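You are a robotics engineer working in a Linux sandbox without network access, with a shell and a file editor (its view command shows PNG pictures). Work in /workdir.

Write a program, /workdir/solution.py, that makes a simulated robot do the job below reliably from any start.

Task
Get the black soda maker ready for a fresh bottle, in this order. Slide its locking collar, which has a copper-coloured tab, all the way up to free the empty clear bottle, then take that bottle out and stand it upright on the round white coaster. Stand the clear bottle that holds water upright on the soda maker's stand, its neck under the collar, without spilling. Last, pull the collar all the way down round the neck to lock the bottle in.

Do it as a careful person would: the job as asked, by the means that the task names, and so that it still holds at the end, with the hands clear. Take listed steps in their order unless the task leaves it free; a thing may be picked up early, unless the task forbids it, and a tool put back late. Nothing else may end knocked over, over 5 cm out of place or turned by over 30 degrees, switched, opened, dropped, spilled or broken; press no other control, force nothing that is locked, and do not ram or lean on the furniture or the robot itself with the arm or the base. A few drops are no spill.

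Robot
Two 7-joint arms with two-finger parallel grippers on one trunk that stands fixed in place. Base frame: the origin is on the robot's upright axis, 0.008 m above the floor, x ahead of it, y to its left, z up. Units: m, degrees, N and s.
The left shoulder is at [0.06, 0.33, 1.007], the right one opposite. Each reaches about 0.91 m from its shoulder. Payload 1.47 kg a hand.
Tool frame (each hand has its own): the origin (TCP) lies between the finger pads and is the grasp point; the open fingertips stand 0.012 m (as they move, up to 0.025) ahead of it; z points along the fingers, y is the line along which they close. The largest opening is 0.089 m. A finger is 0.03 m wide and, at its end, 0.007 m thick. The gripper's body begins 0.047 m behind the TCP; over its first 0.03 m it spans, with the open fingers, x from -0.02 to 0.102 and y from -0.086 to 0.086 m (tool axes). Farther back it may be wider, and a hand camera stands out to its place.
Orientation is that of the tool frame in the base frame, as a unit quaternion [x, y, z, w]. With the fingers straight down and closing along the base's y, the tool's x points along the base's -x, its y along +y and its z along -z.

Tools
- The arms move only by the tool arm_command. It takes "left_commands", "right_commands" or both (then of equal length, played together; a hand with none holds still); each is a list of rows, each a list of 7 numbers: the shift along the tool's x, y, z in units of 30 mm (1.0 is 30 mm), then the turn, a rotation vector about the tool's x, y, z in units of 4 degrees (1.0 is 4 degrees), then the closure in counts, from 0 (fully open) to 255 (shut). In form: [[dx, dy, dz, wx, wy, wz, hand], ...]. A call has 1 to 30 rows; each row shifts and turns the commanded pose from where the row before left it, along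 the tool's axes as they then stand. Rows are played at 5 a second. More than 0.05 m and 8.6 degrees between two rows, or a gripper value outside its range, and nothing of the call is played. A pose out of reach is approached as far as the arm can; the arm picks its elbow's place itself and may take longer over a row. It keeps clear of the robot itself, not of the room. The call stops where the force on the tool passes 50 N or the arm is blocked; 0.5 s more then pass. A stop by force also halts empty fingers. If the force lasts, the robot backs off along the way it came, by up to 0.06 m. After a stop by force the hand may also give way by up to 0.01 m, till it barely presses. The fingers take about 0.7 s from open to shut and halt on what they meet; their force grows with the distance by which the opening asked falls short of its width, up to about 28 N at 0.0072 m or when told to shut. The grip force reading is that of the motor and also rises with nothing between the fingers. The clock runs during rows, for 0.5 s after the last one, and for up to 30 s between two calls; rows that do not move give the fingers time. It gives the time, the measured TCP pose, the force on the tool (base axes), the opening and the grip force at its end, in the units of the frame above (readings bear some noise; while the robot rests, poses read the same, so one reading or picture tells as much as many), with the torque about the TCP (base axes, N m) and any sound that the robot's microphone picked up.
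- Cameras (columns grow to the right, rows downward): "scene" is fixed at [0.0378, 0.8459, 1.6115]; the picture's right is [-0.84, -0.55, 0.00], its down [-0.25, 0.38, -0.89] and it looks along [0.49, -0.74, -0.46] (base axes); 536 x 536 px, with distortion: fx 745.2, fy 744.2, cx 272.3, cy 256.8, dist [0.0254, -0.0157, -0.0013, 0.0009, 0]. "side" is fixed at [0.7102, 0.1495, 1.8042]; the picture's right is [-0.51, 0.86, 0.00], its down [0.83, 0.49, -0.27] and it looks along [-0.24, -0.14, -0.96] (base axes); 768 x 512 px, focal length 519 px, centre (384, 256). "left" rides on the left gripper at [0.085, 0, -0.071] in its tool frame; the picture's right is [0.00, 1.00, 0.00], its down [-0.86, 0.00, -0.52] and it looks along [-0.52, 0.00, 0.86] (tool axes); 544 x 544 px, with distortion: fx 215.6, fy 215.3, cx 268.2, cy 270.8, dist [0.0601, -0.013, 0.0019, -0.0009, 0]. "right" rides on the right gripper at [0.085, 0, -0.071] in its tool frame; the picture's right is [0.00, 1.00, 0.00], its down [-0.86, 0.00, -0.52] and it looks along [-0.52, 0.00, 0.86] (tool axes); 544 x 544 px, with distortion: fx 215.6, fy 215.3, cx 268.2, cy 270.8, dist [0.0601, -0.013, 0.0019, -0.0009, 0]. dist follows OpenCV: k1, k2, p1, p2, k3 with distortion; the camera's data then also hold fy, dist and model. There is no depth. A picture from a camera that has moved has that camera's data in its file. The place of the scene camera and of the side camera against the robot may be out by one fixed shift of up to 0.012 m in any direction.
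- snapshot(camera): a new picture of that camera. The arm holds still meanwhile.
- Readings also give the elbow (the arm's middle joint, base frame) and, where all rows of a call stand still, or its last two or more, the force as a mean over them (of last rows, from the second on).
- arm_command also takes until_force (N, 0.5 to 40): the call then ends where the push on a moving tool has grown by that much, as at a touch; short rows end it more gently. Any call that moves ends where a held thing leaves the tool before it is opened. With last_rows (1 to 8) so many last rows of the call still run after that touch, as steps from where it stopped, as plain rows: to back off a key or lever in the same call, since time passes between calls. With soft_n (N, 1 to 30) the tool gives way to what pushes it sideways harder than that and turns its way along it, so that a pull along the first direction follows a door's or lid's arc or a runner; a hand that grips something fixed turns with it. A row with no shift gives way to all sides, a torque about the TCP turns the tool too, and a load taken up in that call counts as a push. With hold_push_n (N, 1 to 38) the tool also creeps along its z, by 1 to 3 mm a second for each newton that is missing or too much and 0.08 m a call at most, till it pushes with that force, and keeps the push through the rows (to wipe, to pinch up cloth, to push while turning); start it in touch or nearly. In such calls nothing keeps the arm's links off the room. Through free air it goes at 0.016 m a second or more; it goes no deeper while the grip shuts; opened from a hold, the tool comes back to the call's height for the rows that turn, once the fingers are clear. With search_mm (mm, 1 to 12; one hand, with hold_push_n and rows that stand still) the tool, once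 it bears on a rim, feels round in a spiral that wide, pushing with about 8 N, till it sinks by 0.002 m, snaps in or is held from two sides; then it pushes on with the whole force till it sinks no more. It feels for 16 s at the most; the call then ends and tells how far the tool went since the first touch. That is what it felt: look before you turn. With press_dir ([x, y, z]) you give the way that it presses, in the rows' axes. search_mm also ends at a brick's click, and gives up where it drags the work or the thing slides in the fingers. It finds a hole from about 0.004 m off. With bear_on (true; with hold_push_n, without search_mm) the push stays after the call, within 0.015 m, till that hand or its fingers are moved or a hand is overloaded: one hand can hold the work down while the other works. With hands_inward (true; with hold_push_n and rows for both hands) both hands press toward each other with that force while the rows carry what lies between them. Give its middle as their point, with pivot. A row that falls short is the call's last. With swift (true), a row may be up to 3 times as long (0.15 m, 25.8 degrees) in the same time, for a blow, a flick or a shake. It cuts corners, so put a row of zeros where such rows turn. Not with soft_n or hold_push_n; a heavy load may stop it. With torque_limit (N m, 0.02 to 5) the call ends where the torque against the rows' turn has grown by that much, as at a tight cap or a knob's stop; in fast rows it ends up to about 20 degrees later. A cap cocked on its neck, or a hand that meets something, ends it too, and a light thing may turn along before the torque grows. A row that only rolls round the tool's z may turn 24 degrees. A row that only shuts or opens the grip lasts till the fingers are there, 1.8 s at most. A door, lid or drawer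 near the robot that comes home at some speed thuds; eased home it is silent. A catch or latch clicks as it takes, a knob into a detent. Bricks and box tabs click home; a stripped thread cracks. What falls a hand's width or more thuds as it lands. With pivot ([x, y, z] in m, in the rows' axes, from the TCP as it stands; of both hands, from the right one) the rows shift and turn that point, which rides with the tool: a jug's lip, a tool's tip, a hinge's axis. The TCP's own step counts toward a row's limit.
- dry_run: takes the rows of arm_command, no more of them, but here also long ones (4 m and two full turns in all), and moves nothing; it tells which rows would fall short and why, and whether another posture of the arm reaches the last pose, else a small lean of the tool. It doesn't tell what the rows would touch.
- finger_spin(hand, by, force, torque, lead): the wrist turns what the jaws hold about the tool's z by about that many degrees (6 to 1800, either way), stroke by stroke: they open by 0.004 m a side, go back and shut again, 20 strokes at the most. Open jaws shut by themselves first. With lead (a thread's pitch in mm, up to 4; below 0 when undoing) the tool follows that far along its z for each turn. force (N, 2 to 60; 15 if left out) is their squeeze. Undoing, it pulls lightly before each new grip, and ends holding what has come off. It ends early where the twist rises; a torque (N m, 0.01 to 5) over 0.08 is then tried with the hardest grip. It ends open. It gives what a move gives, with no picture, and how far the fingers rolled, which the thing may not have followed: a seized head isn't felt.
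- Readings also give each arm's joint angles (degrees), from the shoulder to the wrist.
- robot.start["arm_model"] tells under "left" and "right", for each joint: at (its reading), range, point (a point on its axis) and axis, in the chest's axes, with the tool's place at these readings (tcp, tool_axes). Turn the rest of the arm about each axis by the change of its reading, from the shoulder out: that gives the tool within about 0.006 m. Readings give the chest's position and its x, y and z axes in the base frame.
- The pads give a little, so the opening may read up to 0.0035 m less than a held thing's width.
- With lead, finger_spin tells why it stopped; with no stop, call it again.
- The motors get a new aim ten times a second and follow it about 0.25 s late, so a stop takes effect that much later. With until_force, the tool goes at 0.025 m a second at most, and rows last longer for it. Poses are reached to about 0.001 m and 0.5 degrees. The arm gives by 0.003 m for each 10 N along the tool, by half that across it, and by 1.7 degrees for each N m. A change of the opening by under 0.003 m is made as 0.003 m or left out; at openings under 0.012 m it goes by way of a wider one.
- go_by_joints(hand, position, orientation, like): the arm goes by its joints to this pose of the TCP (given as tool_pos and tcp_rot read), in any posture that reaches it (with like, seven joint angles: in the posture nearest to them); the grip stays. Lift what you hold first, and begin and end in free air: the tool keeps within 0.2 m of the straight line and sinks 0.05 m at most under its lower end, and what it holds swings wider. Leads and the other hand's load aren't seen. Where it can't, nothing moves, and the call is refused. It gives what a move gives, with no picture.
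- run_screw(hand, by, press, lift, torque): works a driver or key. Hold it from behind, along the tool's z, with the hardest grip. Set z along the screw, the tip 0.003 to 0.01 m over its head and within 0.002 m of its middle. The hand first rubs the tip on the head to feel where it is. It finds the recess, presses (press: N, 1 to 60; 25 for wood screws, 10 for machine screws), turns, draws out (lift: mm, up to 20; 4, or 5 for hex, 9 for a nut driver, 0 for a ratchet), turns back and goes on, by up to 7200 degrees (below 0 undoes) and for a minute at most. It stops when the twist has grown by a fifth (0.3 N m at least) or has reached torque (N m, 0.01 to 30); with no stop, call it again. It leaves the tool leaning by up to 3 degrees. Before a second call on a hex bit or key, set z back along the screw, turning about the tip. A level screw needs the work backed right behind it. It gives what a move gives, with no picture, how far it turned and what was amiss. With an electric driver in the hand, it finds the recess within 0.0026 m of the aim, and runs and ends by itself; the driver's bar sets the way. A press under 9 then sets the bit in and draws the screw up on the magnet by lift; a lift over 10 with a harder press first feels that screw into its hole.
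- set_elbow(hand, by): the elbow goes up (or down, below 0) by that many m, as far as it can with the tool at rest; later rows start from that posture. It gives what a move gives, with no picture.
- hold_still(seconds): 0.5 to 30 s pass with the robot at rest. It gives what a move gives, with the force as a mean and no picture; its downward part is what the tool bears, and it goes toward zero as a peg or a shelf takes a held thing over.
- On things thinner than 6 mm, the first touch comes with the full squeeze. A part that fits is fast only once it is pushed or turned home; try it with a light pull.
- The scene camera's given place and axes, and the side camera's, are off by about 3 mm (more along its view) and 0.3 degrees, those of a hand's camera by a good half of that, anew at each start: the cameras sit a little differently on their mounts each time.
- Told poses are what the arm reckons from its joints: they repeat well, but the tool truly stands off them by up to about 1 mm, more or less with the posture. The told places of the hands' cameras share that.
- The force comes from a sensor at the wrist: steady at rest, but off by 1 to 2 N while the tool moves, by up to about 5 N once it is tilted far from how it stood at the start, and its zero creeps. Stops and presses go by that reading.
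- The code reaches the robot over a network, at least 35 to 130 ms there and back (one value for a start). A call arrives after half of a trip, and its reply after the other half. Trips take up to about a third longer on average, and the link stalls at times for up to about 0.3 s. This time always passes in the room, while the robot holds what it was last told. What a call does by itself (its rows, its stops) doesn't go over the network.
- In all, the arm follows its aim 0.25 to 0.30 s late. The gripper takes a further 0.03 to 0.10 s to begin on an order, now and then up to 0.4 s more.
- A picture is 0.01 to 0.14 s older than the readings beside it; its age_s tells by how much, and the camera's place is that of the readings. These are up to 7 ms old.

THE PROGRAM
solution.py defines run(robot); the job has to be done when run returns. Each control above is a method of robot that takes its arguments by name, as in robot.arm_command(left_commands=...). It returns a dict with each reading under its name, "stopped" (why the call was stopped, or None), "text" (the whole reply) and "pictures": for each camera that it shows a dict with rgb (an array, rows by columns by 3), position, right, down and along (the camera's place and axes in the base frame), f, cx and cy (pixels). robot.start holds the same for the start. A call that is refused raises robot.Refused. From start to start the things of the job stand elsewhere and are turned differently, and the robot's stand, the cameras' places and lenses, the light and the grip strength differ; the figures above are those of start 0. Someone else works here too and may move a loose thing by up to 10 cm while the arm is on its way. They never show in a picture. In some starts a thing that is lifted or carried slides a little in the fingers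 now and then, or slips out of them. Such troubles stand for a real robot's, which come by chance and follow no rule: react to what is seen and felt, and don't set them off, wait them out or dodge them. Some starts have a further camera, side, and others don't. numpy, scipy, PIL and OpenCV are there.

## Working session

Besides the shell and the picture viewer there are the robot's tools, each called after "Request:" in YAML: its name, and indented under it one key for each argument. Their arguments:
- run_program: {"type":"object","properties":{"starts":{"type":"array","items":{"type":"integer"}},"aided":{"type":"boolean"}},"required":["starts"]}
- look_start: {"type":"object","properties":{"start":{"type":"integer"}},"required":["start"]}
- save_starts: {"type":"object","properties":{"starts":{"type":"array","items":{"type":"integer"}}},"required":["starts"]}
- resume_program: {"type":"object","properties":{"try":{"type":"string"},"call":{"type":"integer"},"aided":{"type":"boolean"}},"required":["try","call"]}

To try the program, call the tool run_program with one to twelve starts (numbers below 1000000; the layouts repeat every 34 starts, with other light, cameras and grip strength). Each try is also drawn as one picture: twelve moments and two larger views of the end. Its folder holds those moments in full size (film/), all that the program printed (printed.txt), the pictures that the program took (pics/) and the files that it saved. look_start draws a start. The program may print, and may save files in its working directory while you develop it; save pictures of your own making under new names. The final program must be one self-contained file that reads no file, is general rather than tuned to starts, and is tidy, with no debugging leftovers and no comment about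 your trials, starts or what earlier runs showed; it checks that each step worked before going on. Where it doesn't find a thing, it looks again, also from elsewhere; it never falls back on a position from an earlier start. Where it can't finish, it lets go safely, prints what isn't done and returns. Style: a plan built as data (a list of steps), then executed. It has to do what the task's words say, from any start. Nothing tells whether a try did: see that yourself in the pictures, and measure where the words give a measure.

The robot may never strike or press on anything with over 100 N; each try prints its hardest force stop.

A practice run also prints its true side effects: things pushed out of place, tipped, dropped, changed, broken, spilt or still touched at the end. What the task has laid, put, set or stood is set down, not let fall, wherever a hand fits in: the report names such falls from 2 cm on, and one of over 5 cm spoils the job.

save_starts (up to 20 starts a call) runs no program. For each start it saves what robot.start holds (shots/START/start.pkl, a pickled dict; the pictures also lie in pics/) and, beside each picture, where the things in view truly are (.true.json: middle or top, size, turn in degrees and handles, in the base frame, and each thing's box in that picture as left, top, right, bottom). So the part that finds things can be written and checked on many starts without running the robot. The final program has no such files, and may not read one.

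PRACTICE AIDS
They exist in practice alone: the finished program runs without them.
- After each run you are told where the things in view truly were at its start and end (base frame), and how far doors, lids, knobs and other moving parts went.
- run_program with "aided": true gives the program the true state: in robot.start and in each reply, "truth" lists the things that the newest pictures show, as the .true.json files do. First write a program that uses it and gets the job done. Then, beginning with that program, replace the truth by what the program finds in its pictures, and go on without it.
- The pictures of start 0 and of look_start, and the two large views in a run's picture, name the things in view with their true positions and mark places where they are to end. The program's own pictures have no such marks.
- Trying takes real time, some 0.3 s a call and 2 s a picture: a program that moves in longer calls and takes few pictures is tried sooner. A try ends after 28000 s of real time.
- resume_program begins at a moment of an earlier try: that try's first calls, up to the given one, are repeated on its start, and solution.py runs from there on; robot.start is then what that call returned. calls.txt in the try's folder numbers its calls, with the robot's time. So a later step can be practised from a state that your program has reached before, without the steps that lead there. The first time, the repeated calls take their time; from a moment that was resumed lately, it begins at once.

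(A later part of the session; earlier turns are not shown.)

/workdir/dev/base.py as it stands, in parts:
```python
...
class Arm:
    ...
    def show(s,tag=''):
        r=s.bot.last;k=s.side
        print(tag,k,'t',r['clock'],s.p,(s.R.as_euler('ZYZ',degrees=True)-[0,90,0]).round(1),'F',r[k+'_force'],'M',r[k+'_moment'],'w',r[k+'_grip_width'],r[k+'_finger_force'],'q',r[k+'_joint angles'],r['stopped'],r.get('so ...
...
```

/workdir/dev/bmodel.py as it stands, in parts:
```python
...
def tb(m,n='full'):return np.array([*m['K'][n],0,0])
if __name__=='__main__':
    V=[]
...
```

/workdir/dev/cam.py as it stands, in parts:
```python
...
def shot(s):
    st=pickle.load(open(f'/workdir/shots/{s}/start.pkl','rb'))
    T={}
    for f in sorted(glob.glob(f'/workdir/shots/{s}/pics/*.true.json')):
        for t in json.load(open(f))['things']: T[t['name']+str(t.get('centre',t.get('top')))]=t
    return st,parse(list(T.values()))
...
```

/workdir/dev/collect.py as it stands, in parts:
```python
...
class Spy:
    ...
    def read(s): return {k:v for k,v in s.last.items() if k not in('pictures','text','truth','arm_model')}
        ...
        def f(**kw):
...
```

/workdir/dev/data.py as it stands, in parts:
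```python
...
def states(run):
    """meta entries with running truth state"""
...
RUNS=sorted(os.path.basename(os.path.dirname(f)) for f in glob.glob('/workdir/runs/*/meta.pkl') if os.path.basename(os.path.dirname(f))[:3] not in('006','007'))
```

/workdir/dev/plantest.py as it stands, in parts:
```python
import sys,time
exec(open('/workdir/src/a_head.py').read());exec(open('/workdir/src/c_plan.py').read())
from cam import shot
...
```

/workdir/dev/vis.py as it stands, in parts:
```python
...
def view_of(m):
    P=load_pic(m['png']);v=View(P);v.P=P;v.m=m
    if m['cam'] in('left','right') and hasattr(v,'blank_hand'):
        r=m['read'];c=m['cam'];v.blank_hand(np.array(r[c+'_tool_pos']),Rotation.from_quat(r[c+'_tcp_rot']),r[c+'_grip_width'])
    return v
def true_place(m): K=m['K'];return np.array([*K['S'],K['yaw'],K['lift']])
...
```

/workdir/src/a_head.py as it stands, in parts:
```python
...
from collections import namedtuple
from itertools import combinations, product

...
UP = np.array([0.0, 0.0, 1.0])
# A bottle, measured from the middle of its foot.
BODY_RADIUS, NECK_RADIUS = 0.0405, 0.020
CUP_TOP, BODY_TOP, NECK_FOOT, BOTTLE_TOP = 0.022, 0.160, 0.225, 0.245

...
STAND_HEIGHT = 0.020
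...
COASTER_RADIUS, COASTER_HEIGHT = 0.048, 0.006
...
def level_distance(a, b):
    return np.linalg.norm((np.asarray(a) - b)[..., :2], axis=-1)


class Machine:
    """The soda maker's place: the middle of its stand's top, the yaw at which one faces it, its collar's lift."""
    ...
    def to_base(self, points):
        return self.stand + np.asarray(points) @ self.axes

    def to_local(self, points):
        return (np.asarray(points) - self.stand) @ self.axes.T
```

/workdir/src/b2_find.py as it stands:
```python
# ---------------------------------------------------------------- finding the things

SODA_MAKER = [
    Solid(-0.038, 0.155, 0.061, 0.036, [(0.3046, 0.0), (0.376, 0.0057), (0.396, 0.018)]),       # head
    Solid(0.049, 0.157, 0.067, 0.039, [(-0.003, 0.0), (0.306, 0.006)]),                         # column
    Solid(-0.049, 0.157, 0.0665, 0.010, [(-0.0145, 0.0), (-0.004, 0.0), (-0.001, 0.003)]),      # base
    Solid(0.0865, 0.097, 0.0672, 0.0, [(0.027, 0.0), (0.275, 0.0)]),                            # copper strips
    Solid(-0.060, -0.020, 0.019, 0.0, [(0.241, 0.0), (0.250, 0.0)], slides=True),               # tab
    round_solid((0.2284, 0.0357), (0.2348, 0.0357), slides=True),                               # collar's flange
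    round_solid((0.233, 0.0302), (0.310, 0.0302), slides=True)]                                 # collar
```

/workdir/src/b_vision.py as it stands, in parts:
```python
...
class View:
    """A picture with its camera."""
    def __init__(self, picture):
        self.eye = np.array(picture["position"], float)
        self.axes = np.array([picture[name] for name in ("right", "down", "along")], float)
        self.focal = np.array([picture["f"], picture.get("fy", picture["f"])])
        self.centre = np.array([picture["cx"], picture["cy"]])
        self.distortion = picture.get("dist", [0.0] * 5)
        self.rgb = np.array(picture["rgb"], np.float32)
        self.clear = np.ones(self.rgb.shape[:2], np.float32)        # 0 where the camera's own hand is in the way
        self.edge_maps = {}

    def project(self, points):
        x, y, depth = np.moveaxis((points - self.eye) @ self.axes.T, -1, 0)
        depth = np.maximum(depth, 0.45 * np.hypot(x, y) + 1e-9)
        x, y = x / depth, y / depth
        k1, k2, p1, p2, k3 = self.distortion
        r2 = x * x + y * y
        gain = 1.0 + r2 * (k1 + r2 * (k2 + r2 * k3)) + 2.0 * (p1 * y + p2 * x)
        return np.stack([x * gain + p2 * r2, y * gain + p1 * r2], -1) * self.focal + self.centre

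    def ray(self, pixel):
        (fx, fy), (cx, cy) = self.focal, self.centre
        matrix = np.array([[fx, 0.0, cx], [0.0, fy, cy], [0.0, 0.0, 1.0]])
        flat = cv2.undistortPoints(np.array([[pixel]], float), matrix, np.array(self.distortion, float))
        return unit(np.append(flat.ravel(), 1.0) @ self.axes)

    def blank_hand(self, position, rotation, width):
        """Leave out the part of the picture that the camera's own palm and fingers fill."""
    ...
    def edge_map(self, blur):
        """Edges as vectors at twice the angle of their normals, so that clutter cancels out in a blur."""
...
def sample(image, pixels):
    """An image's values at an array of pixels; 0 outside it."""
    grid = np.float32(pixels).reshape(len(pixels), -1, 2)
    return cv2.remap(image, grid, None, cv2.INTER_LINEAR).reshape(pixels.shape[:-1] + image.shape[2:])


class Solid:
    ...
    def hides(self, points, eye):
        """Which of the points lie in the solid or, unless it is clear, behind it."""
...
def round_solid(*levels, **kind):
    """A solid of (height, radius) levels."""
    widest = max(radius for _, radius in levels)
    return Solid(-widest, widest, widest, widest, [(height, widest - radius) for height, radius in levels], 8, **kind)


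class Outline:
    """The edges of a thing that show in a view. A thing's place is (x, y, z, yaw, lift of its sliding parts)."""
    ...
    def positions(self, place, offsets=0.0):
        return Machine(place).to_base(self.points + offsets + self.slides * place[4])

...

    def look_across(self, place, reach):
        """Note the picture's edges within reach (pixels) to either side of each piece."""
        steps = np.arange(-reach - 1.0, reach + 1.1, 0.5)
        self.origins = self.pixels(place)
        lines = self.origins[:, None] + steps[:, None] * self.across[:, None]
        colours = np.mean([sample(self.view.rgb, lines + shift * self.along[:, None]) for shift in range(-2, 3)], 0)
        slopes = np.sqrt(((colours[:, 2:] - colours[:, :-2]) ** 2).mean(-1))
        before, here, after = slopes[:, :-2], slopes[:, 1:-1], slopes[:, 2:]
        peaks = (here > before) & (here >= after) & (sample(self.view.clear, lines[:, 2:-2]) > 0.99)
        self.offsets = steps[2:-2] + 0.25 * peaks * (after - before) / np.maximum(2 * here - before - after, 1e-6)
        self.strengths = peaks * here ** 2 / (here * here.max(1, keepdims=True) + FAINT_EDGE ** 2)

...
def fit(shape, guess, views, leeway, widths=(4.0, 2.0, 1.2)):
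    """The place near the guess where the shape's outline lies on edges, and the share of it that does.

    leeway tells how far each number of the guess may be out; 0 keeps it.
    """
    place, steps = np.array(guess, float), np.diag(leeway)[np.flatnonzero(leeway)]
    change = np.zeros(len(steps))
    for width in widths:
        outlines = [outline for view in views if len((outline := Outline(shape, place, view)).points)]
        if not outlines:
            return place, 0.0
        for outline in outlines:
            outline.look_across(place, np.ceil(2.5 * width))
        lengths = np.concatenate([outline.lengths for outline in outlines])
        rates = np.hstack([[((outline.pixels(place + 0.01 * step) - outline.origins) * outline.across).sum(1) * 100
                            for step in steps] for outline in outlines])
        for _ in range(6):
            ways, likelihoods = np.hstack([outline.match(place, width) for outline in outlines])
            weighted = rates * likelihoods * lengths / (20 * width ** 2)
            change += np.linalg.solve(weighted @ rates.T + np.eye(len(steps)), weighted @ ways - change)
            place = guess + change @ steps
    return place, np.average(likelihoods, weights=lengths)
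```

View /workdir/v/m.png

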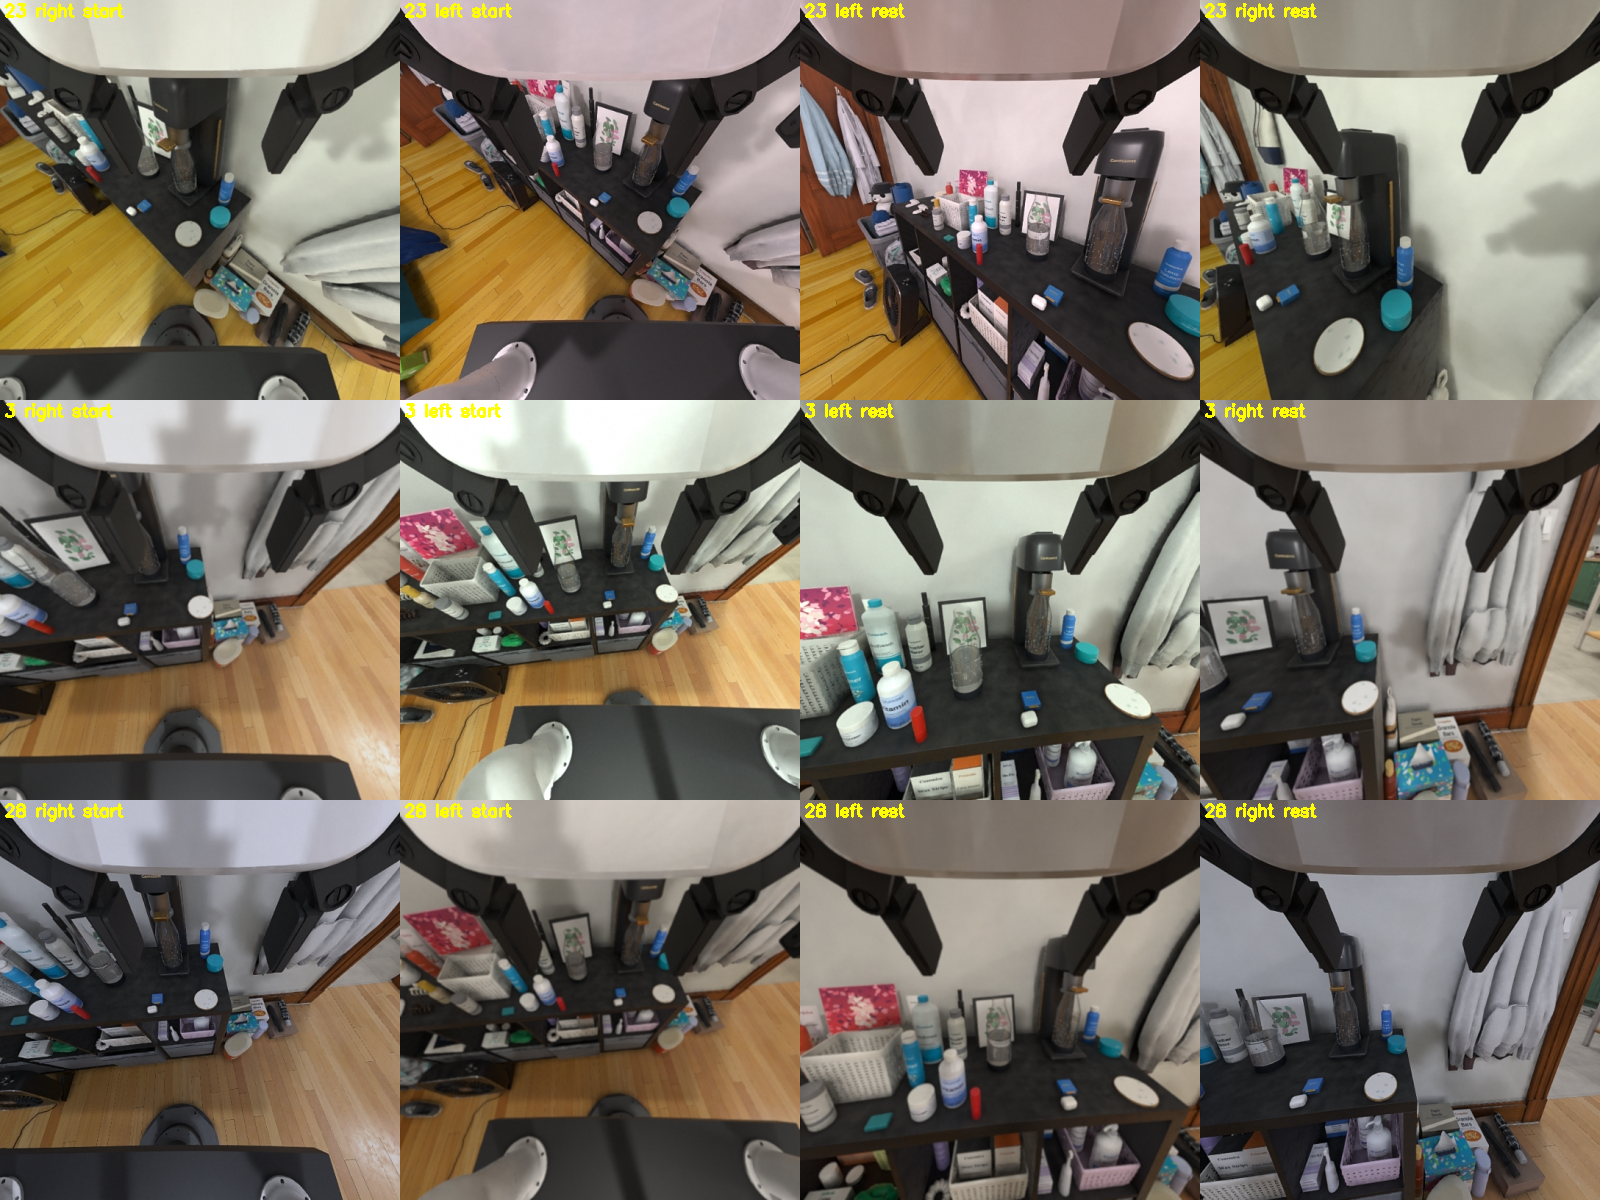

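```bash
cd /workdir && python3 - <<'E'
s=open('src/b_vision.py').read()
s=s.replace('''        self.edge_maps = {}
''','''        self.edge_maps = {}

    @cached_property
    def colours(self):
        """Hue, saturation and value, with the room's light taken as white."""
        smooth = cv2.GaussianBlur(self.rgb, (0, 0), 0.8)
        low, high = smooth.min(-1), smooth.max(-1)
        pale = (low > 0.7 * high) & (low >= np.percentile(low, 75))
        white = np.median(smooth[pale], 0) if pale.any() else 255.0
        return cv2.cvtColor(smooth / white, cv2.COLOR_RGB2HSV)
''')
s=s.replace('''    def look_across(self''','''    def agreement(self, place, shifts, blur):
        """For each shift of the place, how well the picture's edges run along the outline (-1 to 1)."""
        if not len(self.points):
            return np.zeros(len(shifts))
        x, y = self.across.T
        edges = sample(self.view.edge_map(blur), self.view.project(self.positions(place) + shifts[:, None]))
        return np.average(edges[..., 0] * (x * x - y * y) + edges[..., 1] * 2 * x * y, 1, self.lengths)

    def look_across(self''')
open('src/b_vision.py','w').write(s)
s=open('src/a_head.py').read()
s=s.replace("from itertools","from functools import cached_property\nfrom itertools")
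s=s.replace("BODY_RADIUS, NECK_RADIUS = 0.0405, 0.020\nCUP_TOP, BODY_TOP, NECK_FOOT, BOTTLE_TOP = 0.022, 0.160, 0.225, 0.245","BODY_RADIUS, NECK_RADIUS = 0.0403, 0.020\nCUP_TOP, WATER_LEVEL, BODY_TOP, NECK_FOOT, BOTTLE_TOP = 0.026, 0.1175, 0.160, 0.225, 0.245")
open('src/a_head.py','w').write(s)
E
cat >> src/b2_find.py <<'E'
TAB_MIDDLE = np.array([-0.050, 0.0, 0.2455])
DARK_POINTS = np.array([*product((0.075, 0.135), (-0.04, 0.04), np.arange(0.0, 0.38, 0.06)),
                        *product((-0.015, 0.03), (-0.04, 0.04), (0.32, 0.37))])
EMPTY_BOTTLE = [round_solid((CUP_TOP, BODY_RADIUS), (BODY_TOP, BODY_RADIUS), (0.240, 0.0157), clear=True),
                round_solid((0.210, NECK_RADIUS), (BOTTLE_TOP, NECK_RADIUS), clear=True)]
WATER = round_solid((CUP_TOP, BODY_RADIUS), (WATER_LEVEL, BODY_RADIUS), clear=True)
SHAPES = {"empty bottle": EMPTY_BOTTLE, "water bottle": EMPTY_BOTTLE + [WATER],
          "coaster": [round_solid((0.0, COASTER_RADIUS), (COASTER_HEIGHT, COASTER_RADIUS))]}


def copper_rays(view):
    """Directions to the small copper-coloured patches of a picture."""
    copper = cv2.inRange(view.colours, (22.0, 0.3, 0.2), (55.0, 1.0, 9.0)) & np.uint8(view.clear)
    _, _, sizes, middles = cv2.connectedComponentsWithStats(copper)
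    patches = [(area, view.ray(middle)) for (_, _, width, height, area), middle in zip(sizes, middles)
               if area >= 6 and max(width, height) < 0.3 * view.focal[0]]
    return [ray for _, ray in sorted(patches, key=lambda patch: -patch[0])[:30]]


def copper_points(views):
    """Points where the rays to copper patches from two views meet."""
    rays = [(view, ray) for view in views for ray in copper_rays(view)]
    points = []
    for (a, u), (b, v) in combinations(rays, 2):
        if a is not b and u @ v < 0.985:
            s, t = np.linalg.solve([[1.0, -u @ v], [u @ v, -1.0]], [(b.eye - a.eye) @ u, (b.eye - a.eye) @ v])
            p, q = a.eye + s * u, b.eye + t * v
            if min(s, t) > 0.1 and np.linalg.norm(p - q) < 0.02 and level_distance(p, 0.0) < 1.2:
                points.append((p + q) / 2)
    return points


def machine_guesses(views, lift):
    """Places with copper at the tab and black where the body would be, likeliest first."""
    guesses = []
    for tab in copper_points(views):
        yaws = np.degrees(np.arctan2(tab[1], tab[0])) + np.arange(-90.0, 91.0, 6.0)
        places = [np.r_[tab - Machine([0, 0, lift, yaw, 0]).to_base(TAB_MIDDLE), yaw, lift] for yaw in yaws]
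        bodies = np.array([Machine(place).to_base(DARK_POINTS) for place in places])
        scores = np.zeros(len(places))
        for view in views:
            pixels = view.project(bodies)
            scores += (np.where(sample(view.colours, pixels)[..., 2] < 0.5, 1.0, -3.0) * sample(view.clear, pixels)).mean(1)
        best = np.convolve(scores - scores.min(), [1, 2, 3, 2, 1], "same").argmax()
        guesses.append((scores[best], places[best]))
    return distinct(guesses, 0.012)


def distinct(scored, gap, count=8):
    """The best few of (score, place) pairs that are no nearer to each other than the gap."""
    places = []
    for _, place in sorted(scored, key=lambda pair: -pair[0]):
        if len(places) < count and all(np.linalg.norm(place[:3] - other[:3]) > gap for other in places):
            places.append(place)
    return places


def agreement(shape, place, views):
    """How well the edges in the views run along the outline of a shape at this place (-1 to 1)."""
    outlines = [Outline(shape, place, view) for view in views]
    shares = [outline.share for outline in outlines]
    return np.dot([outline.agreement(place, np.zeros((1, 3)), 0.6)[0] for outline in outlines], shares) / max(sum(shares), 0.3)
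E
cat >> dev/vis.py <<'E'
def shot_views(s):
    from cam import shot
    st,T=shot(s);V={}
    for c,P in st['pictures'].items():
        v=V[c]=View(P);v.P=P;v.m=dict(cam=c,tag='start',run=f'shot{s}',K=dict(S=T['S'],yaw=T['yaw'],lift=0,co=T['co'],full=T['b'],empty=T['S']))
        if c in('left','right'):v.blank_hand(np.array(st[c+'_tool_pos']),Rotation.from_quat(st[c+'_tcp_rot']),st[c+'_grip_width'])
    return list(V.values())
SHOTS=sorted(int(os.path.basename(d)) for d in glob.glob('/workdir/shots/*'))
def surveys(shots=True):
    for run in RUNS: yield [view_of(m) for m in states(run) if m['tag'] in('start','rest')]
    if shots:
        for s in SHOTS: yield shot_views(s)
hand=lambda V:[v for v in V if v.m['cam'] in('left','right')]
MM=np.array([1e3,1e3,1e3,1,1e3])
E
cat > /tmp/a.py <<'E'
import sys;sys.path.insert(0,'/workdir/dev')
from vis import *
for V in surveys():
    T=true_place(V[0].m);t=time.time();G=machine_guesses(V,0);t1=time.time()-t
    F=[fit(SODA_MAKER,g,hand(V),[.02,.02,.02,10,0],(8,4,2,1.2)) for g in G];A=np.array([agreement(SODA_MAKER,f[0],hand(V)) for f in F])
    if not G:print(V[0].m['run'],'none');continue
    ok=np.array([np.linalg.norm(f[0][:3]-T[:3])<.008 for f in F]);b=A.argmax()
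    print(V[0].m['run'],((G[0]-T)*MM)[:4].round().astype(int),((F[b][0]-T)*MM)[:4].round().astype(int),''.join('+' if o else '-' for o in ok),'q%.2f a%.2f'%(F[b][1],A[b]),'bad q%.2f a%.2f'%(max([f[1] for f,o in zip(F,ok) if not o]+[0]),max(list(A[~ok])+[0])),'%.1f %.1f'%(t1,time.time()-t))
E
export OMP_NUM_THREADS=1 OPENBLAS_NUM_THREADS=1; python3 /tmp/a.py
```

```text
005_start1 [-102   78 -288   -5] [-1 -2  0 -1] ---++-++ q0.73 a0.55 bad q0.34 a0.04 1.3 2.3
005_start19 [-154  133 -246   65] [-172  304 -317  -21] -------- q0.24 a0.04 bad q0.24 a0.04 1.3 2.3
005_start24 [10  7 -5  3] [-2  0  4  0] ++-----+ q0.67 a0.50 bad q0.28 a0.05 0.9 1.8
005_start7 [14 -9 -4  3] [ 1 -3  1  0] +++----- q0.70 a0.52 bad q0.25 a0.03 1.0 1.9
008_start10 [13 -4 -4 12] [0 1 0 0] +--+++++ q0.72 a0.52 bad q0.31 a0.04 1.7 2.6
008_start14 [-128   83 -257    9] [  291  -313 -1405    62] -------- q0.34 a0.08 bad q0.34 a0.08 1.9 2.9
008_start16 [-153   82 -350   34] [-4  0  1  0] ---+---- q0.66 a0.52 bad q0.27 a0.04 1.7 2.7
008_start17 [-128   77 -253   -9] [0 0 2 0] -----+-+ q0.72 a0.54 bad q0.31 a0.06 1.6 2.6
008_start18 [-138   62 -247  -21] [-126   22 -356  -10] -------- q0.26 a0.05 bad q0.28 a0.05 1.5 2.4
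008_start19 [-154  133 -246   65] [-172  304 -317  -21] -------- q0.24 a0.04 bad q0.24 a0.04 1.2 2.1
008_start2 [   2  -43 -458   54] [-183  143 -328   -8] -------- q0.30 a0.03 bad q0.31 a0.03 1.2 2.2
008_start23 [ -54  138 -261   -2] [-3 -1  1  0] -+---++- q0.67 a0.47 bad q0.30 a0.06 1.0 1.9
008_start28 [ 29  -5 -17  10] [ 0  0  0 -1] +++++--- q0.69 a0.50 bad q0.34 a0.11 0.4 1.3
008_start3 [-145   38 -251  -15] [-145   35 -251  -27] -------- q0.24 a0.03 bad q0.27 a0.03 0.8 1.8
008_start6 [ -34  349 -561  -16] [ 0 -2  2  0] -++----- q0.71 a0.53 bad q0.28 a0.05 1.0 1.9
008_start9 [-132   61 -253  -11] [ -70  123 -526   -4] -------- q0.32 a0.04 bad q0.32 a0.04 2.7 3.7
shot0 [-168  171 -348  -22] [-6 -1  5  0] --+----- q0.72 a0.58 bad q0.72 a0.58 0.3 0.8
shot1 [-145   43 -261  -25] [-3 -2  0 -1] -++-+--- q0.76 a0.57 bad q0.37 a0.07 0.3 0.8
shot2 [-145   63 -263   10] [-3  1  3 -2] ------+- q0.71 a0.52 bad q0.38 a0.06 0.3 0.8
shot3 [-172   42 -337   -3] [-153   60 -336    2] -------- q0.26 a0.06 bad q0.31 a0.06 0.2 0.6
shot4 [-131   44 -258  -17] [-9 -2  2 -1] -------- q0.74 a0.55 bad q0.74 a0.55 0.2 0.7
shot5 [-140   59 -256  -12] [-1  0  1  0] ---+++-- q0.77 a0.62 bad q0.34 a0.04 0.2 0.7
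shot6 [ -35  347 -557  -16] [-169  261 -299    8] -------- q0.33 a0.10 bad q0.37 a0.10 0.2 0.7
shot7 [-188 -122 -538   44] [-1 -3  3  1] ------+- q0.73 a0.51 bad q0.37 a0.06 0.3 0.7
shot8 [-117  229 -398   -8] [-2 -1  0  0] -------+ q0.72 a0.59 bad q0.37 a0.17 0.3 0.8
shot9 [-135   66 -251  -11] [-207    0 -150    5] -------- q0.34 a0.05 bad q0.36 a0.05 0.5 0.9
shot10 [-136   83 -252   23] [-5  1  2  0] --++++-- q0.74 a0.56 bad q0.49 a0.09 0.4 0.9
shot11 [   1  -25 -138   16] [-8  1  4  0] -+-+-+-- q0.68 a0.42 bad q0.68 a0.42 0.2 0.6
shot12 [-191  181 -318  -34] [-176  246 -411  -68] -------- q0.41 a0.09 bad q0.42 a0.09 0.4 0.9
shot13 [-140   55 -265   -8] [-10   1   8  -1] -------- q0.70 a0.49 bad q0.70 a0.49 0.2 0.7
shot14 [-143  167 -382  -10] [-157  262 -333    4] -------- q0.38 a0.11 bad q0.41 a0.11 0.5 1.0
shot15 [-164  110 -253   57] [ 5 -2 -4 -1] -----+-+ q0.75 a0.57 bad q0.40 a0.21 0.4 0.8
shot16 [-247  904 -834   99] [-9 -1  5  0] -------- q0.72 a0.56 bad q0.72 a0.56 0.5 1.0
shot17 [-129   76 -249   -9] [ 3  0  0 -1] -----+-- q0.77 a0.59 bad q0.42 a0.11 0.5 0.9
shot18 [-138   58 -330  -22] [-5 -4  2  0] -----++- q0.73 a0.54 bad q0.36 a0.05 0.3 0.8
shot19 [-154  133 -246   65] [-169  247 -291    1] -------- q0.26 a0.07 bad q0.29 a0.07 0.3 0.8
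shot20 [-142   45 -251  -12] [-5 -1  2 -1] -+--++-- q0.68 a0.49 bad q0.33 a0.10 0.2 0.6
shot21 [ -82  284 -544   16] [-376  911 -923  127] -------- q0.36 a0.15 bad q0.36 a0.15 0.3 0.7
shot22 [  26   14 -157    2] [-1  2 -1 -1] ------+- q0.72 a0.54 bad q0.50 a0.32 0.2 0.7
shot23 [ -56  141 -257   -2] [-1 -1 -1  1] ------+- q0.70 a0.47 bad q0.38 a0.11 0.2 0.7
shot24 [ 7  9  1 -3] [-3 -1  2 -1] +------- q0.70 a0.55 bad q0.62 a0.48 0.3 0.7
shot25 [-203  136 -470  -10] [ 4 -1 -2 -1] ----+-+- q0.76 a0.58 bad q0.38 a0.06 0.5 1.0
shot26 [-154   79 -254   22] [-296  913 -889  101] -------- q0.35 a0.14 bad q0.45 a0.14 0.2 0.7
shot27 [-201  205 -284  -14] [-198  218 -391   -1] -------- q0.38 a0.09 bad q0.38 a0.09 0.4 0.9
shot28 [23  3  7  4] [ 0  0  0 -1] +------- q0.73 a0.55 bad q0.44 a0.22 0.1 0.6
shot29 [-123  277 -427  -46] [ 8  0 -5  0] -------- q0.74 a0.54 bad q0.74 a0.54 0.2 0.7
shot30 [-126   66 -257   -4] [-1  0  2 -1] --+----- q0.73 a0.52 bad q0.46 a0.04 0.2 0.7
shot31 [-111  -17 -258    4] [-6 -2  0  0] -----+-- q0.75 a0.57 bad q0.39 a0.16 0.2 0.7
shot32 [-137   76 -264  -10] [-114  236 -251  -55] -------- q0.32 a0.07 bad q0.38 a0.07 0.2 0.7
shot33 [-130   56 -203  -11] [  14   -5 -151    0] -------- q0.49 a0.24 bad q0.49 a0.24 0.3 0.8
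shot34 [-146   55 -256  -17] [-3 -1  2  0] ---+++-- q0.73 a0.56 bad q0.38 a0.07 0.2 0.7
shot41 [-195  230 -282    5] [-18   1   9   0] -------- q0.68 a0.48 bad q0.68 a0.48 0.2 0.7
shot53 [-219  904 -826   98] [ 1 -2 -1  0] ------+- q0.70 a0.47 bad q0.35 a0.17 0.2 0.7
```

```bash
cd /workdir && python3 - <<'E'
s=open('src/b2_find.py').read()
a=s.index('def machine_guesses');b=s.index('def distinct')
s=s[:a]+'''def dark_share(views, points):
    """For each row of points, the share that looks black, of those that the views show."""
    pixels = [view.project(points) for view in views]
    seen = np.array([sample(view.clear, at) for view, at in zip(views, pixels)])
    dark = np.array([sample(view.colours, at)[..., 2] < 0.45 for view, at in zip(views, pixels)])
    return ((dark * seen).sum((0, 2)) + 2.0) / (seen.sum((0, 2)) + 4.0)


def machine_guesses(views, lift):
    """Places with copper at the tab and a black body that stands out, likeliest first."""
    guesses = []
    for tab in copper_points(views):
        yaws = np.degrees(np.arctan2(tab[1], tab[0])) + np.arange(-90.0, 91.0, 9.0)
        machines = [Machine([*tab - Machine([0, 0, lift, yaw, 0]).to_base(TAB_MIDDLE), yaw, lift]) for yaw in yaws]
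        body, around = (dark_share(views, np.array([machine.to_base(points) for machine in machines]))
                        for points in (IN_MACHINE, AROUND_MACHINE))
        contrast = 2 * body - around
        guesses.append((contrast.max(), machines[contrast.argmax()].place))
    return distinct(guesses, 0.012)


'''+s[b:]
s=s.replace('''DARK_POINTS = np.array([*product((0.075, 0.135), (-0.04, 0.04), np.arange(0.0, 0.38, 0.06)),
                        *product((-0.015, 0.03), (-0.04, 0.04), (0.32, 0.37))])''','''IN_MACHINE = np.array([*product((0.075, 0.135), (-0.04, 0.04), np.arange(0.0, 0.38, 0.06)),
                       *product((-0.015, 0.03), (-0.04, 0.04), (0.32, 0.37))])
AROUND_MACHINE = np.array([*product((-0.04, 0.06, 0.16), (-0.10, 0.10), (0.22, 0.29, 0.36, 0.43))])''')
s=s.replace("gap, count=8","gap, count=10")
open('src/b2_find.py','w').write(s)
s=open('/tmp/a.py').read()
s=s.replace("<.008","<.02").replace("    print(V[0].m['run'],((G","    if not ok[0] or ok.sum()<2:print(V[0].m['run'],((G")
open('/tmp/a.py','w').write(s)
E
export OMP_NUM_THREADS=1 OPENBLAS_NUM_THREADS=1; python3 /tmp/a.py
```

```text
shot4 [13 -9 11 -5] [-9 -2  2 -1] +--------- q0.74 a0.55 bad q0.59 a0.39 0.2 0.7
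shot6 [16 -2  6  4] [ 2 -2  1 -1] +--------- q0.75 a0.58 bad q0.46 a0.15 0.2 0.8
shot9 [14 -1 -2  0] [ 3 -2 -3 -1] +--------- q0.74 a0.53 bad q0.62 a0.45 0.5 1.1
shot24 [ 7  3  1 -9] [-3 -1  2 -1] +--------- q0.71 a0.55 bad q0.62 a0.48 0.3 0.8
shot28 [19  8  6 10] [ 0  0  0 -1] +--------- q0.73 a0.55 bad q0.35 a0.14 0.1 0.7
shot31 [ 27 -38  47  24] [-6 -2  0  0] -+-------- q0.75 a0.57 bad q0.66 a0.53 0.2 0.8
shot32 [ 4 -1 13  0] [-10   0   5  -1] +--------- q0.73 a0.55 bad q0.55 a0.39 0.2 0.8
shot33 [18 -9  5 -4] [-1 -2 -3  0] +--------- q0.74 a0.52 bad q0.49 a0.24 0.3 0.9
shot41 [ 2  6 12  4] [-19   1   9   0] -+-------- q0.68 a0.48 bad q0.68 a0.48 0.2 0.8
```

```bash
cd /workdir && python3 - <<'E'
s=open('src/b2_find.py').read()
a=s.index('def agreement')
s=s[:a]+'''def agreement(shape, place, views, shifts=np.zeros((1, 3)), slack=0.0):
    """How well the edges in the views run along a shape's outline, within the slack, for each shift of its place."""
    outlines = [Outline(shape, place, view) for view in views]
    total = sum(outline.share * outline.agreement(place, shifts, slack) for outline in outlines)
    return total / (sum(outline.share for outline in outlines) + 0.05 * len(views))


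def best_fit(shape, guesses, views, leeway, widths):
    """The best of the fits from these guesses, or None where the views don't bear it out."""
    places = [fit(shape, guess, views, leeway, widths) for guess in guesses]
    scores = [agreement(shape, place, views) for place in places]
    LAST[:]=places,scores
    return places[np.argmax(scores)] if max(scores, default=0.0) > LEAST_AGREEMENT else None


def find_machine(hand_views, fixed_views, lift):
    guesses = machine_guesses(hand_views + fixed_views, lift)
    return best_fit(SODA_MAKER, guesses, hand_views, [0.02, 0.02, 0.02, 10.0, 0.005], (8.0, 4.0, 2.0, 1.2))


def grid(reach, step):
    """Level shifts that cover a square."""
    count = int(np.ceil(reach / step - 0.5))
    return step * np.array([(x, y, 0) for x, y in product(range(-count, count + 1), repeat=2)])


def find_standing(shape, views, centre, reach, allowed=lambda feet: True):
    """The foot of a round thing that stands within reach of the centre and as high, or None."""
    step = 0.005
    shifts, scored = grid(6 * step, step), []
    for tile in centre + grid(reach, 13 * step):
        feet = tile + shifts
        possible = allowed(feet) & (level_distance(feet, centre) <= reach)
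        if possible.any():
            scores = agreement(shape, np.r_[tile, 0.0, 0.0], views, shifts[possible], step / 2)
            scored.append((scores.max(), np.r_[feet[possible][scores.argmax()], 0.0, 0.0]))
    place = best_fit(shape, distinct(scored, 2 * step, 4), views, [0.005, 0.005, 0.0015, 0.0, 0.0], (3.0, 2.0, 1.2))
    return None if place is None else place[:3]
LAST=[];LEAST_AGREEMENT=0.15
'''
open('src/b2_find.py','w').write(s)
s=open('src/b_vision.py').read()
s=s.replace("def agreement(self, place, shifts, blur):","def agreement(self, place, shifts, slack):")
s=s.replace('''        x, y = self.across.T
        edges = sample(self.view.edge_map(blur), self.view.project(self.positions(place) + shifts[:, None]))
''','''        positions, (x, y) = self.positions(place), self.across.T
        blur = max(round(slack * self.view.focal[0] / np.linalg.norm(positions.mean(0) - self.view.eye)), 1)
        edges = sample(self.view.edge_map(blur), self.view.project(positions + shifts[:, None])) * blur ** 0.7
''')
s=s.replace("lies on edges, and the share of it that does.","lies on edges.").replace("            return place, 0.0\n","            break\n").replace("return place, np.average(likelihoods, weights=lengths)","return place")
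open('src/b_vision.py','w').write(s)
E
cat > /tmp/a.py <<'E'
import sys;sys.path.insert(0,'/workdir/dev')
from vis import *
def rep(t):
    P,S=LAST;d=np.array([level_distance(p[:3],t) for p in P]);S=np.array(S);b=S.argmax()
    return '%s %.2f/%.2f%s'%(((P[b][:3]-t)*1e3).round().astype(int),max(S[d<.012],default=0),max(S[d>.02],default=0),' WRONG' if d[b]>.012 else '')
if __name__=='__main__':
  for k,V in enumerate(surveys()):
    if k%2!=int(sys.argv[1]):continue
    K=V[0].m['K'];H=hand(V);F=[v for v in V if v not in H][-2:]
    M=Machine(find_machine(H,F,0) if len(H)>2 else true_place(V[0].m));out=[];U=list(H)
    for v in F:
        p=best_fit(SODA_MAKER,[M.place],[v],[.008,.008,.008,0,0],(8,4,2,1.2));out.append('%.2f'%LAST[1][0])
        if p is not None:v.eye+=M.stand-p[:3];U.append(v)
    t=time.time();c=M.to_base([-.1,0,-.02]);ok=lambda f:(M.to_local(f)[:,0]<.13)&(M.to_local(f)[:,0]>-.33)&(level_distance(f,M.stand)>.07)
    find_standing(SHAPES['coaster'],U,c,.45,ok);out.append(rep(K['co']-[0,0,.006]))
    find_standing(SHAPES['water bottle'],U,c,.45,ok);out.append(rep(K['full']))
    print(V[0].m['run'],*out,'%.0fs'%(time.time()-t))
E
cp /tmp/a.py dev/t_survey.py; export OMP_NUM_THREADS=1 OPENBLAS_NUM_THREADS=1; python3 /tmp/a.py 0 > /tmp/o0 & python3 /tmp/a.py 1 > /tmp/o1; wait; cat /tmp/o0 /tmp/o1 | tr -s ' '
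```

```text
005_start1 0.39 0.45 [-1 -3 -1] 0.58/0.24 [-2 -2 1] 0.39/0.22 3s
005_start24 0.33 0.33 [-2 0 3] 0.60/0.18 [-3 1 3] 0.38/0.20 3s
008_start10 0.40 0.36 [ 0 1 -1] 0.62/0.21 [ 0 0 -1] 0.39/0.23 3s
008_start16 0.31 0.41 [-3 -1 2] 0.65/0.23 [-5 0 1] 0.43/0.23 3s
008_start18 0.37 0.36 [ 0 -4 1] 0.58/0.23 [-1 -3 2] 0.39/0.23 3s
008_start2 0.37 0.39 [-1 1 2] 0.58/0.22 [-1 1 2] 0.36/0.21 3s
008_start28 0.39 0.40 [0 0 0] 0.62/0.23 [1 0 0] 0.31/0.17 3s
008_start6 0.39 0.43 [ 0 -1 2] 0.58/0.26 [-1 -2 2] 0.43/0.20 3s
shot0 0.39 0.35 [ 1 0 -1] 0.65/0.19 [ 1 -1 0] 0.40/0.21 2s
shot2 0.39 0.39 [0 0 0] 0.61/0.25 [-1 0 1] 0.35/0.26 2s
shot4 0.37 0.36 [ 0 -1 -1] 0.61/0.23 [ 0 -1 -1] 0.37/0.23 2s
shot6 0.38 0.42 [0 0 1] 0.60/0.27 [-1 -1 0] 0.43/0.20 2s
shot8 0.33 0.43 [ 0 -1 0] 0.65/0.31 [0 0 1] 0.32/0.20 2s
shot10 0.40 0.35 [ 0 0 -1] 0.64/0.22 [ 1 -1 -1] 0.39/0.23 2s
shot12 0.43 0.34 [ 1 -1 -2] 0.63/0.24 [0 0 0] 0.37/0.22 2s
shot14 0.41 0.42 [ 0 -1 -1] 0.62/0.29 [ 1 -3 -2] 0.37/0.27 2s
shot16 0.33 0.40 [-1 -2 0] 0.66/0.23 [-2 0 0] 0.41/0.23 2s
shot18 0.38 0.37 [ 1 -2 -1] 0.56/0.24 [-1 0 -1] 0.38/0.28 2s
shot20 0.42 0.36 [0 0 0] 0.68/0.25 [ 1 0 -1] 0.43/0.20 2s
shot22 0.43 0.40 [-1 0 0] 0.63/0.29 [-2 0 0] 0.42/0.22 2s
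shot24 0.34 0.33 [0 0 0] 0.63/0.18 [-1 1 0] 0.36/0.19 2s
shot26 0.43 0.41 [0 0 0] 0.69/0.28 [-1 1 0] 0.41/0.21 2s
shot28 0.41 [-1 -1 0] 0.66/0.26 [ 2 1 -1] 0.31/0.18 2s
shot30 0.41 0.39 [ 0 -1 0] 0.67/0.20 [-1 1 0] 0.40/0.30 2s
shot32 0.35 0.38 [-1 1 0] 0.60/0.18 [-1 0 1] 0.37/0.31 2s
shot34 0.41 0.40 [-1 -1 -1] 0.71/0.29 [1 0 0] 0.40/0.20 2s
shot53 0.41 0.39 [-1 -2 0] 0.67/0.32 [-1 -3 1] 0.39/0.27 2s
005_start19 0.40 0.39 [-1 3 1] 0.66/0.24 [0 3 0] 0.40/0.19 3s
005_start7 0.40 0.38 [ 0 -2 0] 0.63/0.28 [ 0 -3 0] 0.41/0.20 3s
008_start14 0.40 0.42 [ 0 -3 -3] 0.64/0.26 [ 1 -2 -2] 0.37/0.22 3s
008_start17 0.35 0.40 [1 0 1] 0.66/0.26 [0 0 2] 0.43/0.20 3s
008_start19 0.40 0.39 [-1 3 1] 0.66/0.24 [0 3 0] 0.40/0.19 3s
008_start23 0.46 0.46 [-2 0 0] 0.59/0.30 [-2 -1 -1] 0.44/0.18 3s
008_start3 0.41 0.44 [ 0 -1 -2] 0.63/0.27 [-1 -1 -2] 0.41/0.22 3s
008_start9 0.43 0.43 [ 2 -1 1] 0.60/0.28 [ 1 -3 1] 0.30/0.16 3s
shot1 0.40 0.45 [ 0 -2 -1] 0.58/0.25 [-1 -2 0] 0.41/0.26 2s
shot3 0.41 0.44 [ 0 -1 -1] 0.62/0.28 [-1 0 0] 0.38/0.22 2s
shot5 0.43 0.34 [ 1 0 -1] 0.66/0.22 [ 0 -1 0] 0.36/0.28 2s
shot7 0.40 0.39 [-1 -1 -1] 0.65/0.27 [-1 -1 -1] 0.41/0.23 2s
shot9 0.44 0.41 [ 2 -1 0] 0.62/0.31 [ 2 -3 0] 0.37/0.17 2s
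shot11 0.39 0.35 [0 1 0] 0.63/0.23 [ 1 -1 0] 0.39/0.21 2s
shot13 0.40 0.37 [ 0 0 -1] 0.55/0.33 [-1 0 0] 0.31/0.26 2s
shot15 0.42 0.43 [-1 0 0] 0.64/0.28 [-1 -1 0] 0.42/0.22 2s
shot17 0.35 0.39 [ 1 -1 0] 0.69/0.27 [0 0 0] 0.40/0.20 2s
shot19 0.40 0.38 [0 0 0] 0.67/0.29 [ 1 1 -1] 0.38/0.21 2s
shot21 0.42 0.39 [0 1 0] 0.67/0.24 [-1 -1 0] 0.38/0.25 2s
shot23 0.46 0.46 [0 0 0] 0.65/0.31 [ 0 0 -1] 0.42/0.22 2s
shot25 0.39 0.37 [0 0 0] 0.59/0.18 [ 0 -1 0] 0.36/0.25 2s
shot27 0.42 0.34 [1 1 0] 0.68/0.25 [ 0 -1 0] 0.39/0.18 2s
shot29 0.34 0.42 [-1 0 0] 0.64/0.20 [1 1 1] 0.38/0.19 2s
shot31 0.41 0.40 [-1 -2 -1] 0.64/0.25 [ 0 -1 -2] 0.42/0.20 2s
shot33 0.39 0.41 [ 1 0 -1] 0.62/0.20 [ 0 -1 -3] 0.40/0.27 2s
shot41 0.38 0.34 [-1 0 0] 0.63/0.25 [ 0 0 -1] 0.41/0.27 2s/tmp/a.py:12: DeprecationWarning: Conversion of an array with ndim > 0 to a scalar is deprecated, and will error in future. Ensure you extract a single element from your array before performing this operation. (Deprecated NumPy 1.25.)
  p=best_fit(SODA_MAKER,[M.place],[v],[.008,.008,.008,0,0],(8,4,2,1.2));out.append('%.2f'%LAST[1][0])
/tmp/a.py:12: DeprecationWarning: Conversion of an array with ndim > 0 to a scalar is deprecated, and will error in future. Ensure you extract a single element from your array before performing this operation. (Deprecated NumPy 1.25.)
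  p=best_fit(SODA_MAKER,[M.place],[v],[.008,.008,.008,0,0],(8,4,2,1.2));out.append('%.2f'%LAST[1][0])
/tmp/a.py:5: DeprecationWarning: Conversion of an array with ndim > 0 to a scalar is deprecated, and will error in future. Ensure you extract a single element from your array before performing this operation. (Deprecated NumPy 1.25.)
  return '%s %.2f/%.2f%s'%(((P[b][:3]-t)*1e3).round().astype(int),max(S[d<.012],default=0),max(S[d>.02],default=0),' WRONG' if d[b]>.012 else '')
/tmp/a.py:5: DeprecationWarning: Conversion of an array with ndim > 0 to a scalar is deprecated, and will error in future. Ensure you extract a single element from your array before performing this operation. (Deprecated NumPy 1.25.)
  return '%s %.2f/%.2f%s'%(((P[b][:3]-t)*1e3).round().astype(int),max(S[d<.012],default=0),max(S[d>.02],default=0),' WRONG' if d[b]>.012 else '')
```

```bash
cd /workdir && sed -i 's/scores = \[agreement(shape, place, views) for/scores = [agreement(shape, place, views)[0] for/' src/b2_find.py && cat > dev/t_local.py <<'E'
import sys;sys.path.insert(0,'/workdir/dev')
from vis import *
CASES=[('full',['full look'],1),('full',['full look'],2),('full',['full look','full near'],1),('full',['full around'],1),('full',['full lifted'],1),('full',['full via'],1),('full',['full over'],1),('full',['full after'],1),('full',['full done'],1),('full',['full after','full done'],1),
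('empty',['empty look'],1),('empty',['empty near'],1),('empty',['empty look','empty near'],1),('empty',['empty around'],1),('empty',['empty via'],1),('empty',['empty over'],1),('empty',['empty done'],1),('empty',['empty done'],4),('empty',['end'],4),('co',['empty via'],-4),('co',['empty over'],-4),('co',['empty done'],1),('co',['end'],4)]
ST={r:states(r) for r in RUNS if r not in('005_start19',)}
rng=np.random.default_rng(0)
for k,(n,tags,cnt) in enumerate(CASES):
    if k%2!=int(sys.argv[1]):continue
    E=[];G=[];B=[];W=[]
    for r,S in ST.items():
        ms=[]
        for t in tags:
            i=[i for i,m in enumerate(S) if m['tag']==t]
            if i:ms+=[m for m in S[i[0]+(cnt<0):i[0]+abs(cnt)] if m['tag']==t]
        if not ms:continue
        V=[view_of(m) for m in ms];t=ms[0]['K'][n]-[0,0,.006*(n=='co')]
        for v in V:
            if v not in hand(V):v.eye+=(true_place(v.m)-fit(SODA_MAKER,true_place(v.m),[v],[.008,.008,.008,0,0],(8,4,2,1.2)))[:3]
        close=tags[0].split()[-1] in('around','lifted','via','over') and n!='co'
        find_standing(SHAPES[dict(full='water bottle',empty='empty bottle',co='coaster')[n]],V,t+rng.normal(0,1,3)*[.003,.003,.001],0.025 if close else 0.06 if tags[0].split()[-1] in('near','after') else 0.13)
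        P,A=LAST;d=np.array([level_distance(p[:3],t) for p in P]);A=np.array(A);b=A.argmax()
        G.append(max(A[d<.012],default=0));B.append(max(A[d>.015],default=0))
        if d[b]>.012:W.append(r)
        else:E.append(P[b][:3]-t)
    E=np.array(E)*1e3;G=np.array(G);B=np.array(B)
    print(n,tags,cnt,'err',E.mean(0),E.std(0),'good %.2f..%.2f bad<%.2f ratio<%.2f'%(G.min(),G.max(),B.max(),(B/(G+1e-3)).max()),W)
E
cat > dev/two.sh <<'E'
#!/bin/bash
export OMP_NUM_THREADS=1 OPENBLAS_NUM_THREADS=1; python3 $1 0 $2 > /tmp/o0 & python3 $1 1 $2 > /tmp/o1; wait; paste -d '\n' /tmp/o0 /tmp/o1 | tr -s ' \n'
E
chmod +x dev/two.sh; dev/two.sh dev/t_local.py
```

```text
full ['full look'] 1 err [ 0.9 -0.9 -0.1] [1.5 2.3 0.8] good 0.39..0.52 bad<0.33 ratio<0.84 []
full ['full look'] 2 err [-0.1 -0.4 0.2] [1.2 2. 0.6] good 0.34..0.47 bad<0.23 ratio<0.59 []
full ['full look', 'full near'] 1 err [ 0.2 -0.5 0.6] [0.9 1.9 1. ] good 0.38..0.49 bad<0.26 ratio<0.67 []
full ['full around'] 1 err [ 1.1 -0.8 1.1] [1.9 2.4 0.9] good 0.23..0.49 bad<0.00 ratio<0.00 []
full ['full lifted'] 1 err [1.9 0. 1. ] [2.3 2.4 1. ] good 0.19..0.48 bad<0.00 ratio<0.00 []
full ['full via'] 1 err [ 0.7 -0.1 1.1] [2.2 1.9 0.8] good 0.18..0.41 bad<0.00 ratio<0.00 []
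full ['full over'] 1 err [ 1.1 -0.9 0.5] [1.7 2. 1. ] good 0.29..0.49 bad<0.00 ratio<0.00 []
full ['full after'] 1 err [ 1.6 -0.7 0.5] [2.6 3.8 1. ] good 0.33..0.53 bad<0.29 ratio<0.82 []
full ['full done'] 1 err [ 0.5 -1.3 0.1] [1.6 1.7 0.6] good 0.44..0.56 bad<0.29 ratio<0.63 []
full ['full after', 'full done'] 1 err [ 0.4 -0.8 0.2] [1.1 1.9 1.4] good 0.39..0.51 bad<0.28 ratio<0.60 []
empty ['empty look'] 1 err [-0.7 0.3 0.1] [1.5 2.9 0.4] good 0.47..0.54 bad<0.35 ratio<0.72 []
empty ['empty near'] 1 err [-1.9 0.4 -0.7] [3.5 2.8 1. ] good 0.45..0.60 bad<0.43 ratio<0.84 []
empty ['empty look', 'empty near'] 1 err [-1.8 0.2 0. ] [0.9 2.5 0.8] good 0.46..0.54 bad<0.33 ratio<0.69 []
empty ['empty around'] 1 err [ 1.2 -0.1 0.2] [3.1 2.9 1.2] good 0.28..0.37 bad<0.00 ratio<0.00 []
empty ['empty via'] 1 err [1.6 0.3 0.2] [1.3 2. 1.1] good 0.34..0.42 bad<0.00 ratio<0.00 []
empty ['empty over'] 1 err [1.1 0.3 1.2] [1.5 3.8 1.6] good 0.28..0.41 bad<0.00 ratio<0.00 []
empty ['empty done'] 1 err [ 0.2 0.1 -0.2] [1.8 2.4 0.7] good 0.43..0.50 bad<0.36 ratio<0.77 []
empty ['empty done'] 4 err [-0.4 0.1 -0.3] [1.2 1.2 0.8] good 0.34..0.42 bad<0.17 ratio<0.44 []
empty ['end'] 4 err [ 0. -0.2 -0.3] [1. 0.8 0.6] good 0.31..0.42 bad<0.29 ratio<0.90 []
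co ['empty via'] -4 err [-0.4 -1.1 -0.5] [0.5 2.2 0.6] good 0.31..0.64 bad<0.20 ratio<0.56 []
co ['empty over'] -4 err [-0.4 -0.9 -0.5] [0.8 1.1 0.6] good 0.41..0.54 bad<0.29 ratio<0.56 []
co ['empty done'] 1 err [-0. -0.7 -1. ] [1.6 2.3 1. ] good 0.49..0.59 bad<0.34 ratio<0.67 []
co ['end'] 4 err [-0. -1. 0.8] [0.8 1.2 1.2] good 0.46..0.52 bad<0.19 ratio<0.41 []
```

```bash
cd /workdir && python3 - <<'E'
s=open('src/b2_find.py').read()
s=s.replace("LAST=[];",'''

def find_clutter(views, machine, bottles):
    """Points over the black table top that look light or coloured from nearly all sides, the bottles left out."""
    local = np.vstack([grid(0.5, 0.01) + (height - STAND_HEIGHT) * UP for height in CLUTTER_HEIGHTS])
    local = local[(local[:, 0] > -0.35) & (local[:, 0] < 0.10)]
    points = machine.to_base(local)
    seen, bare = np.zeros((2, len(points)))
    for view in views:
        pixels = view.project(points)
        hidden = np.any([solid.hides(local, machine.to_local(view.eye)) for solid in SODA_MAKER], 0)
        shown = (sample(view.clear, pixels) > 0.99) & ~hidden
        _, saturation, value = sample(view.colours, pixels).T
        seen += shown
        bare += shown & (value < 0.5) & (saturation * value < 0.12)
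    beside_bottles = np.all([level_distance(points, foot) > BODY_RADIUS + 0.012 for foot in bottles], 0)
    return points[(seen >= 2) & (bare < 0.22 * seen) & beside_bottles]
CLUTTER_HEIGHTS=(0.008,0.03,0.135);LAST=[];''')
open('src/b2_find.py','w').write(s)
E
cat > /tmp/a.py <<'E'
import sys;sys.path.insert(0,'/workdir/dev')
from vis import *
ims=[];nm=[];C={}
for V in surveys(False):
    K=V[0].m['K'];H=hand(V);F=[v for v in V if v not in H and v.m['tag']=='rest'];M=Machine(true_place(V[0].m))
    for v in F:v.eye+=(M.place-fit(SODA_MAKER,M.place,[v],[.008,.008,.008,0,0],(8,4,2,1.2)))[:3]
    t=time.time();P=find_clutter(H+F,M,[K['full'],K['empty']]);L=M.to_local(P);C[V[0].m['run']]=L
    im=np.zeros((400,400,3),np.uint8);px=lambda p:(int(200-p[1]*400),int(70-p[0]*400))
    for p in L:
        x,y=px(p);im[y-2:y+2,x-2:x+2]=(70,70,70) if p[2]<0 else (0,170,0) if p[2]<.05 else (255,0,0)
    for n,r in(('full',.04),('empty',.04),('co',.048)):cv2.circle(im,px(M.to_local(K[n])),int(r*400),(100,200,255),1)
    cv2.putText(im,V[0].m['run'],(4,16),0,.5,(255,255,0));ims.append(im[:230])
print(time.time()-t)
cv2.imwrite('/workdir/v/m.png',np.vstack([np.hstack(ims[i:i+4]) for i in range(0,16,4)])[...,::-1]);pickle.dump(C,open('/tmp/clutter.pkl','wb'))
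E
python3 /tmp/a.py
```

```text
0.30727696418762207
```

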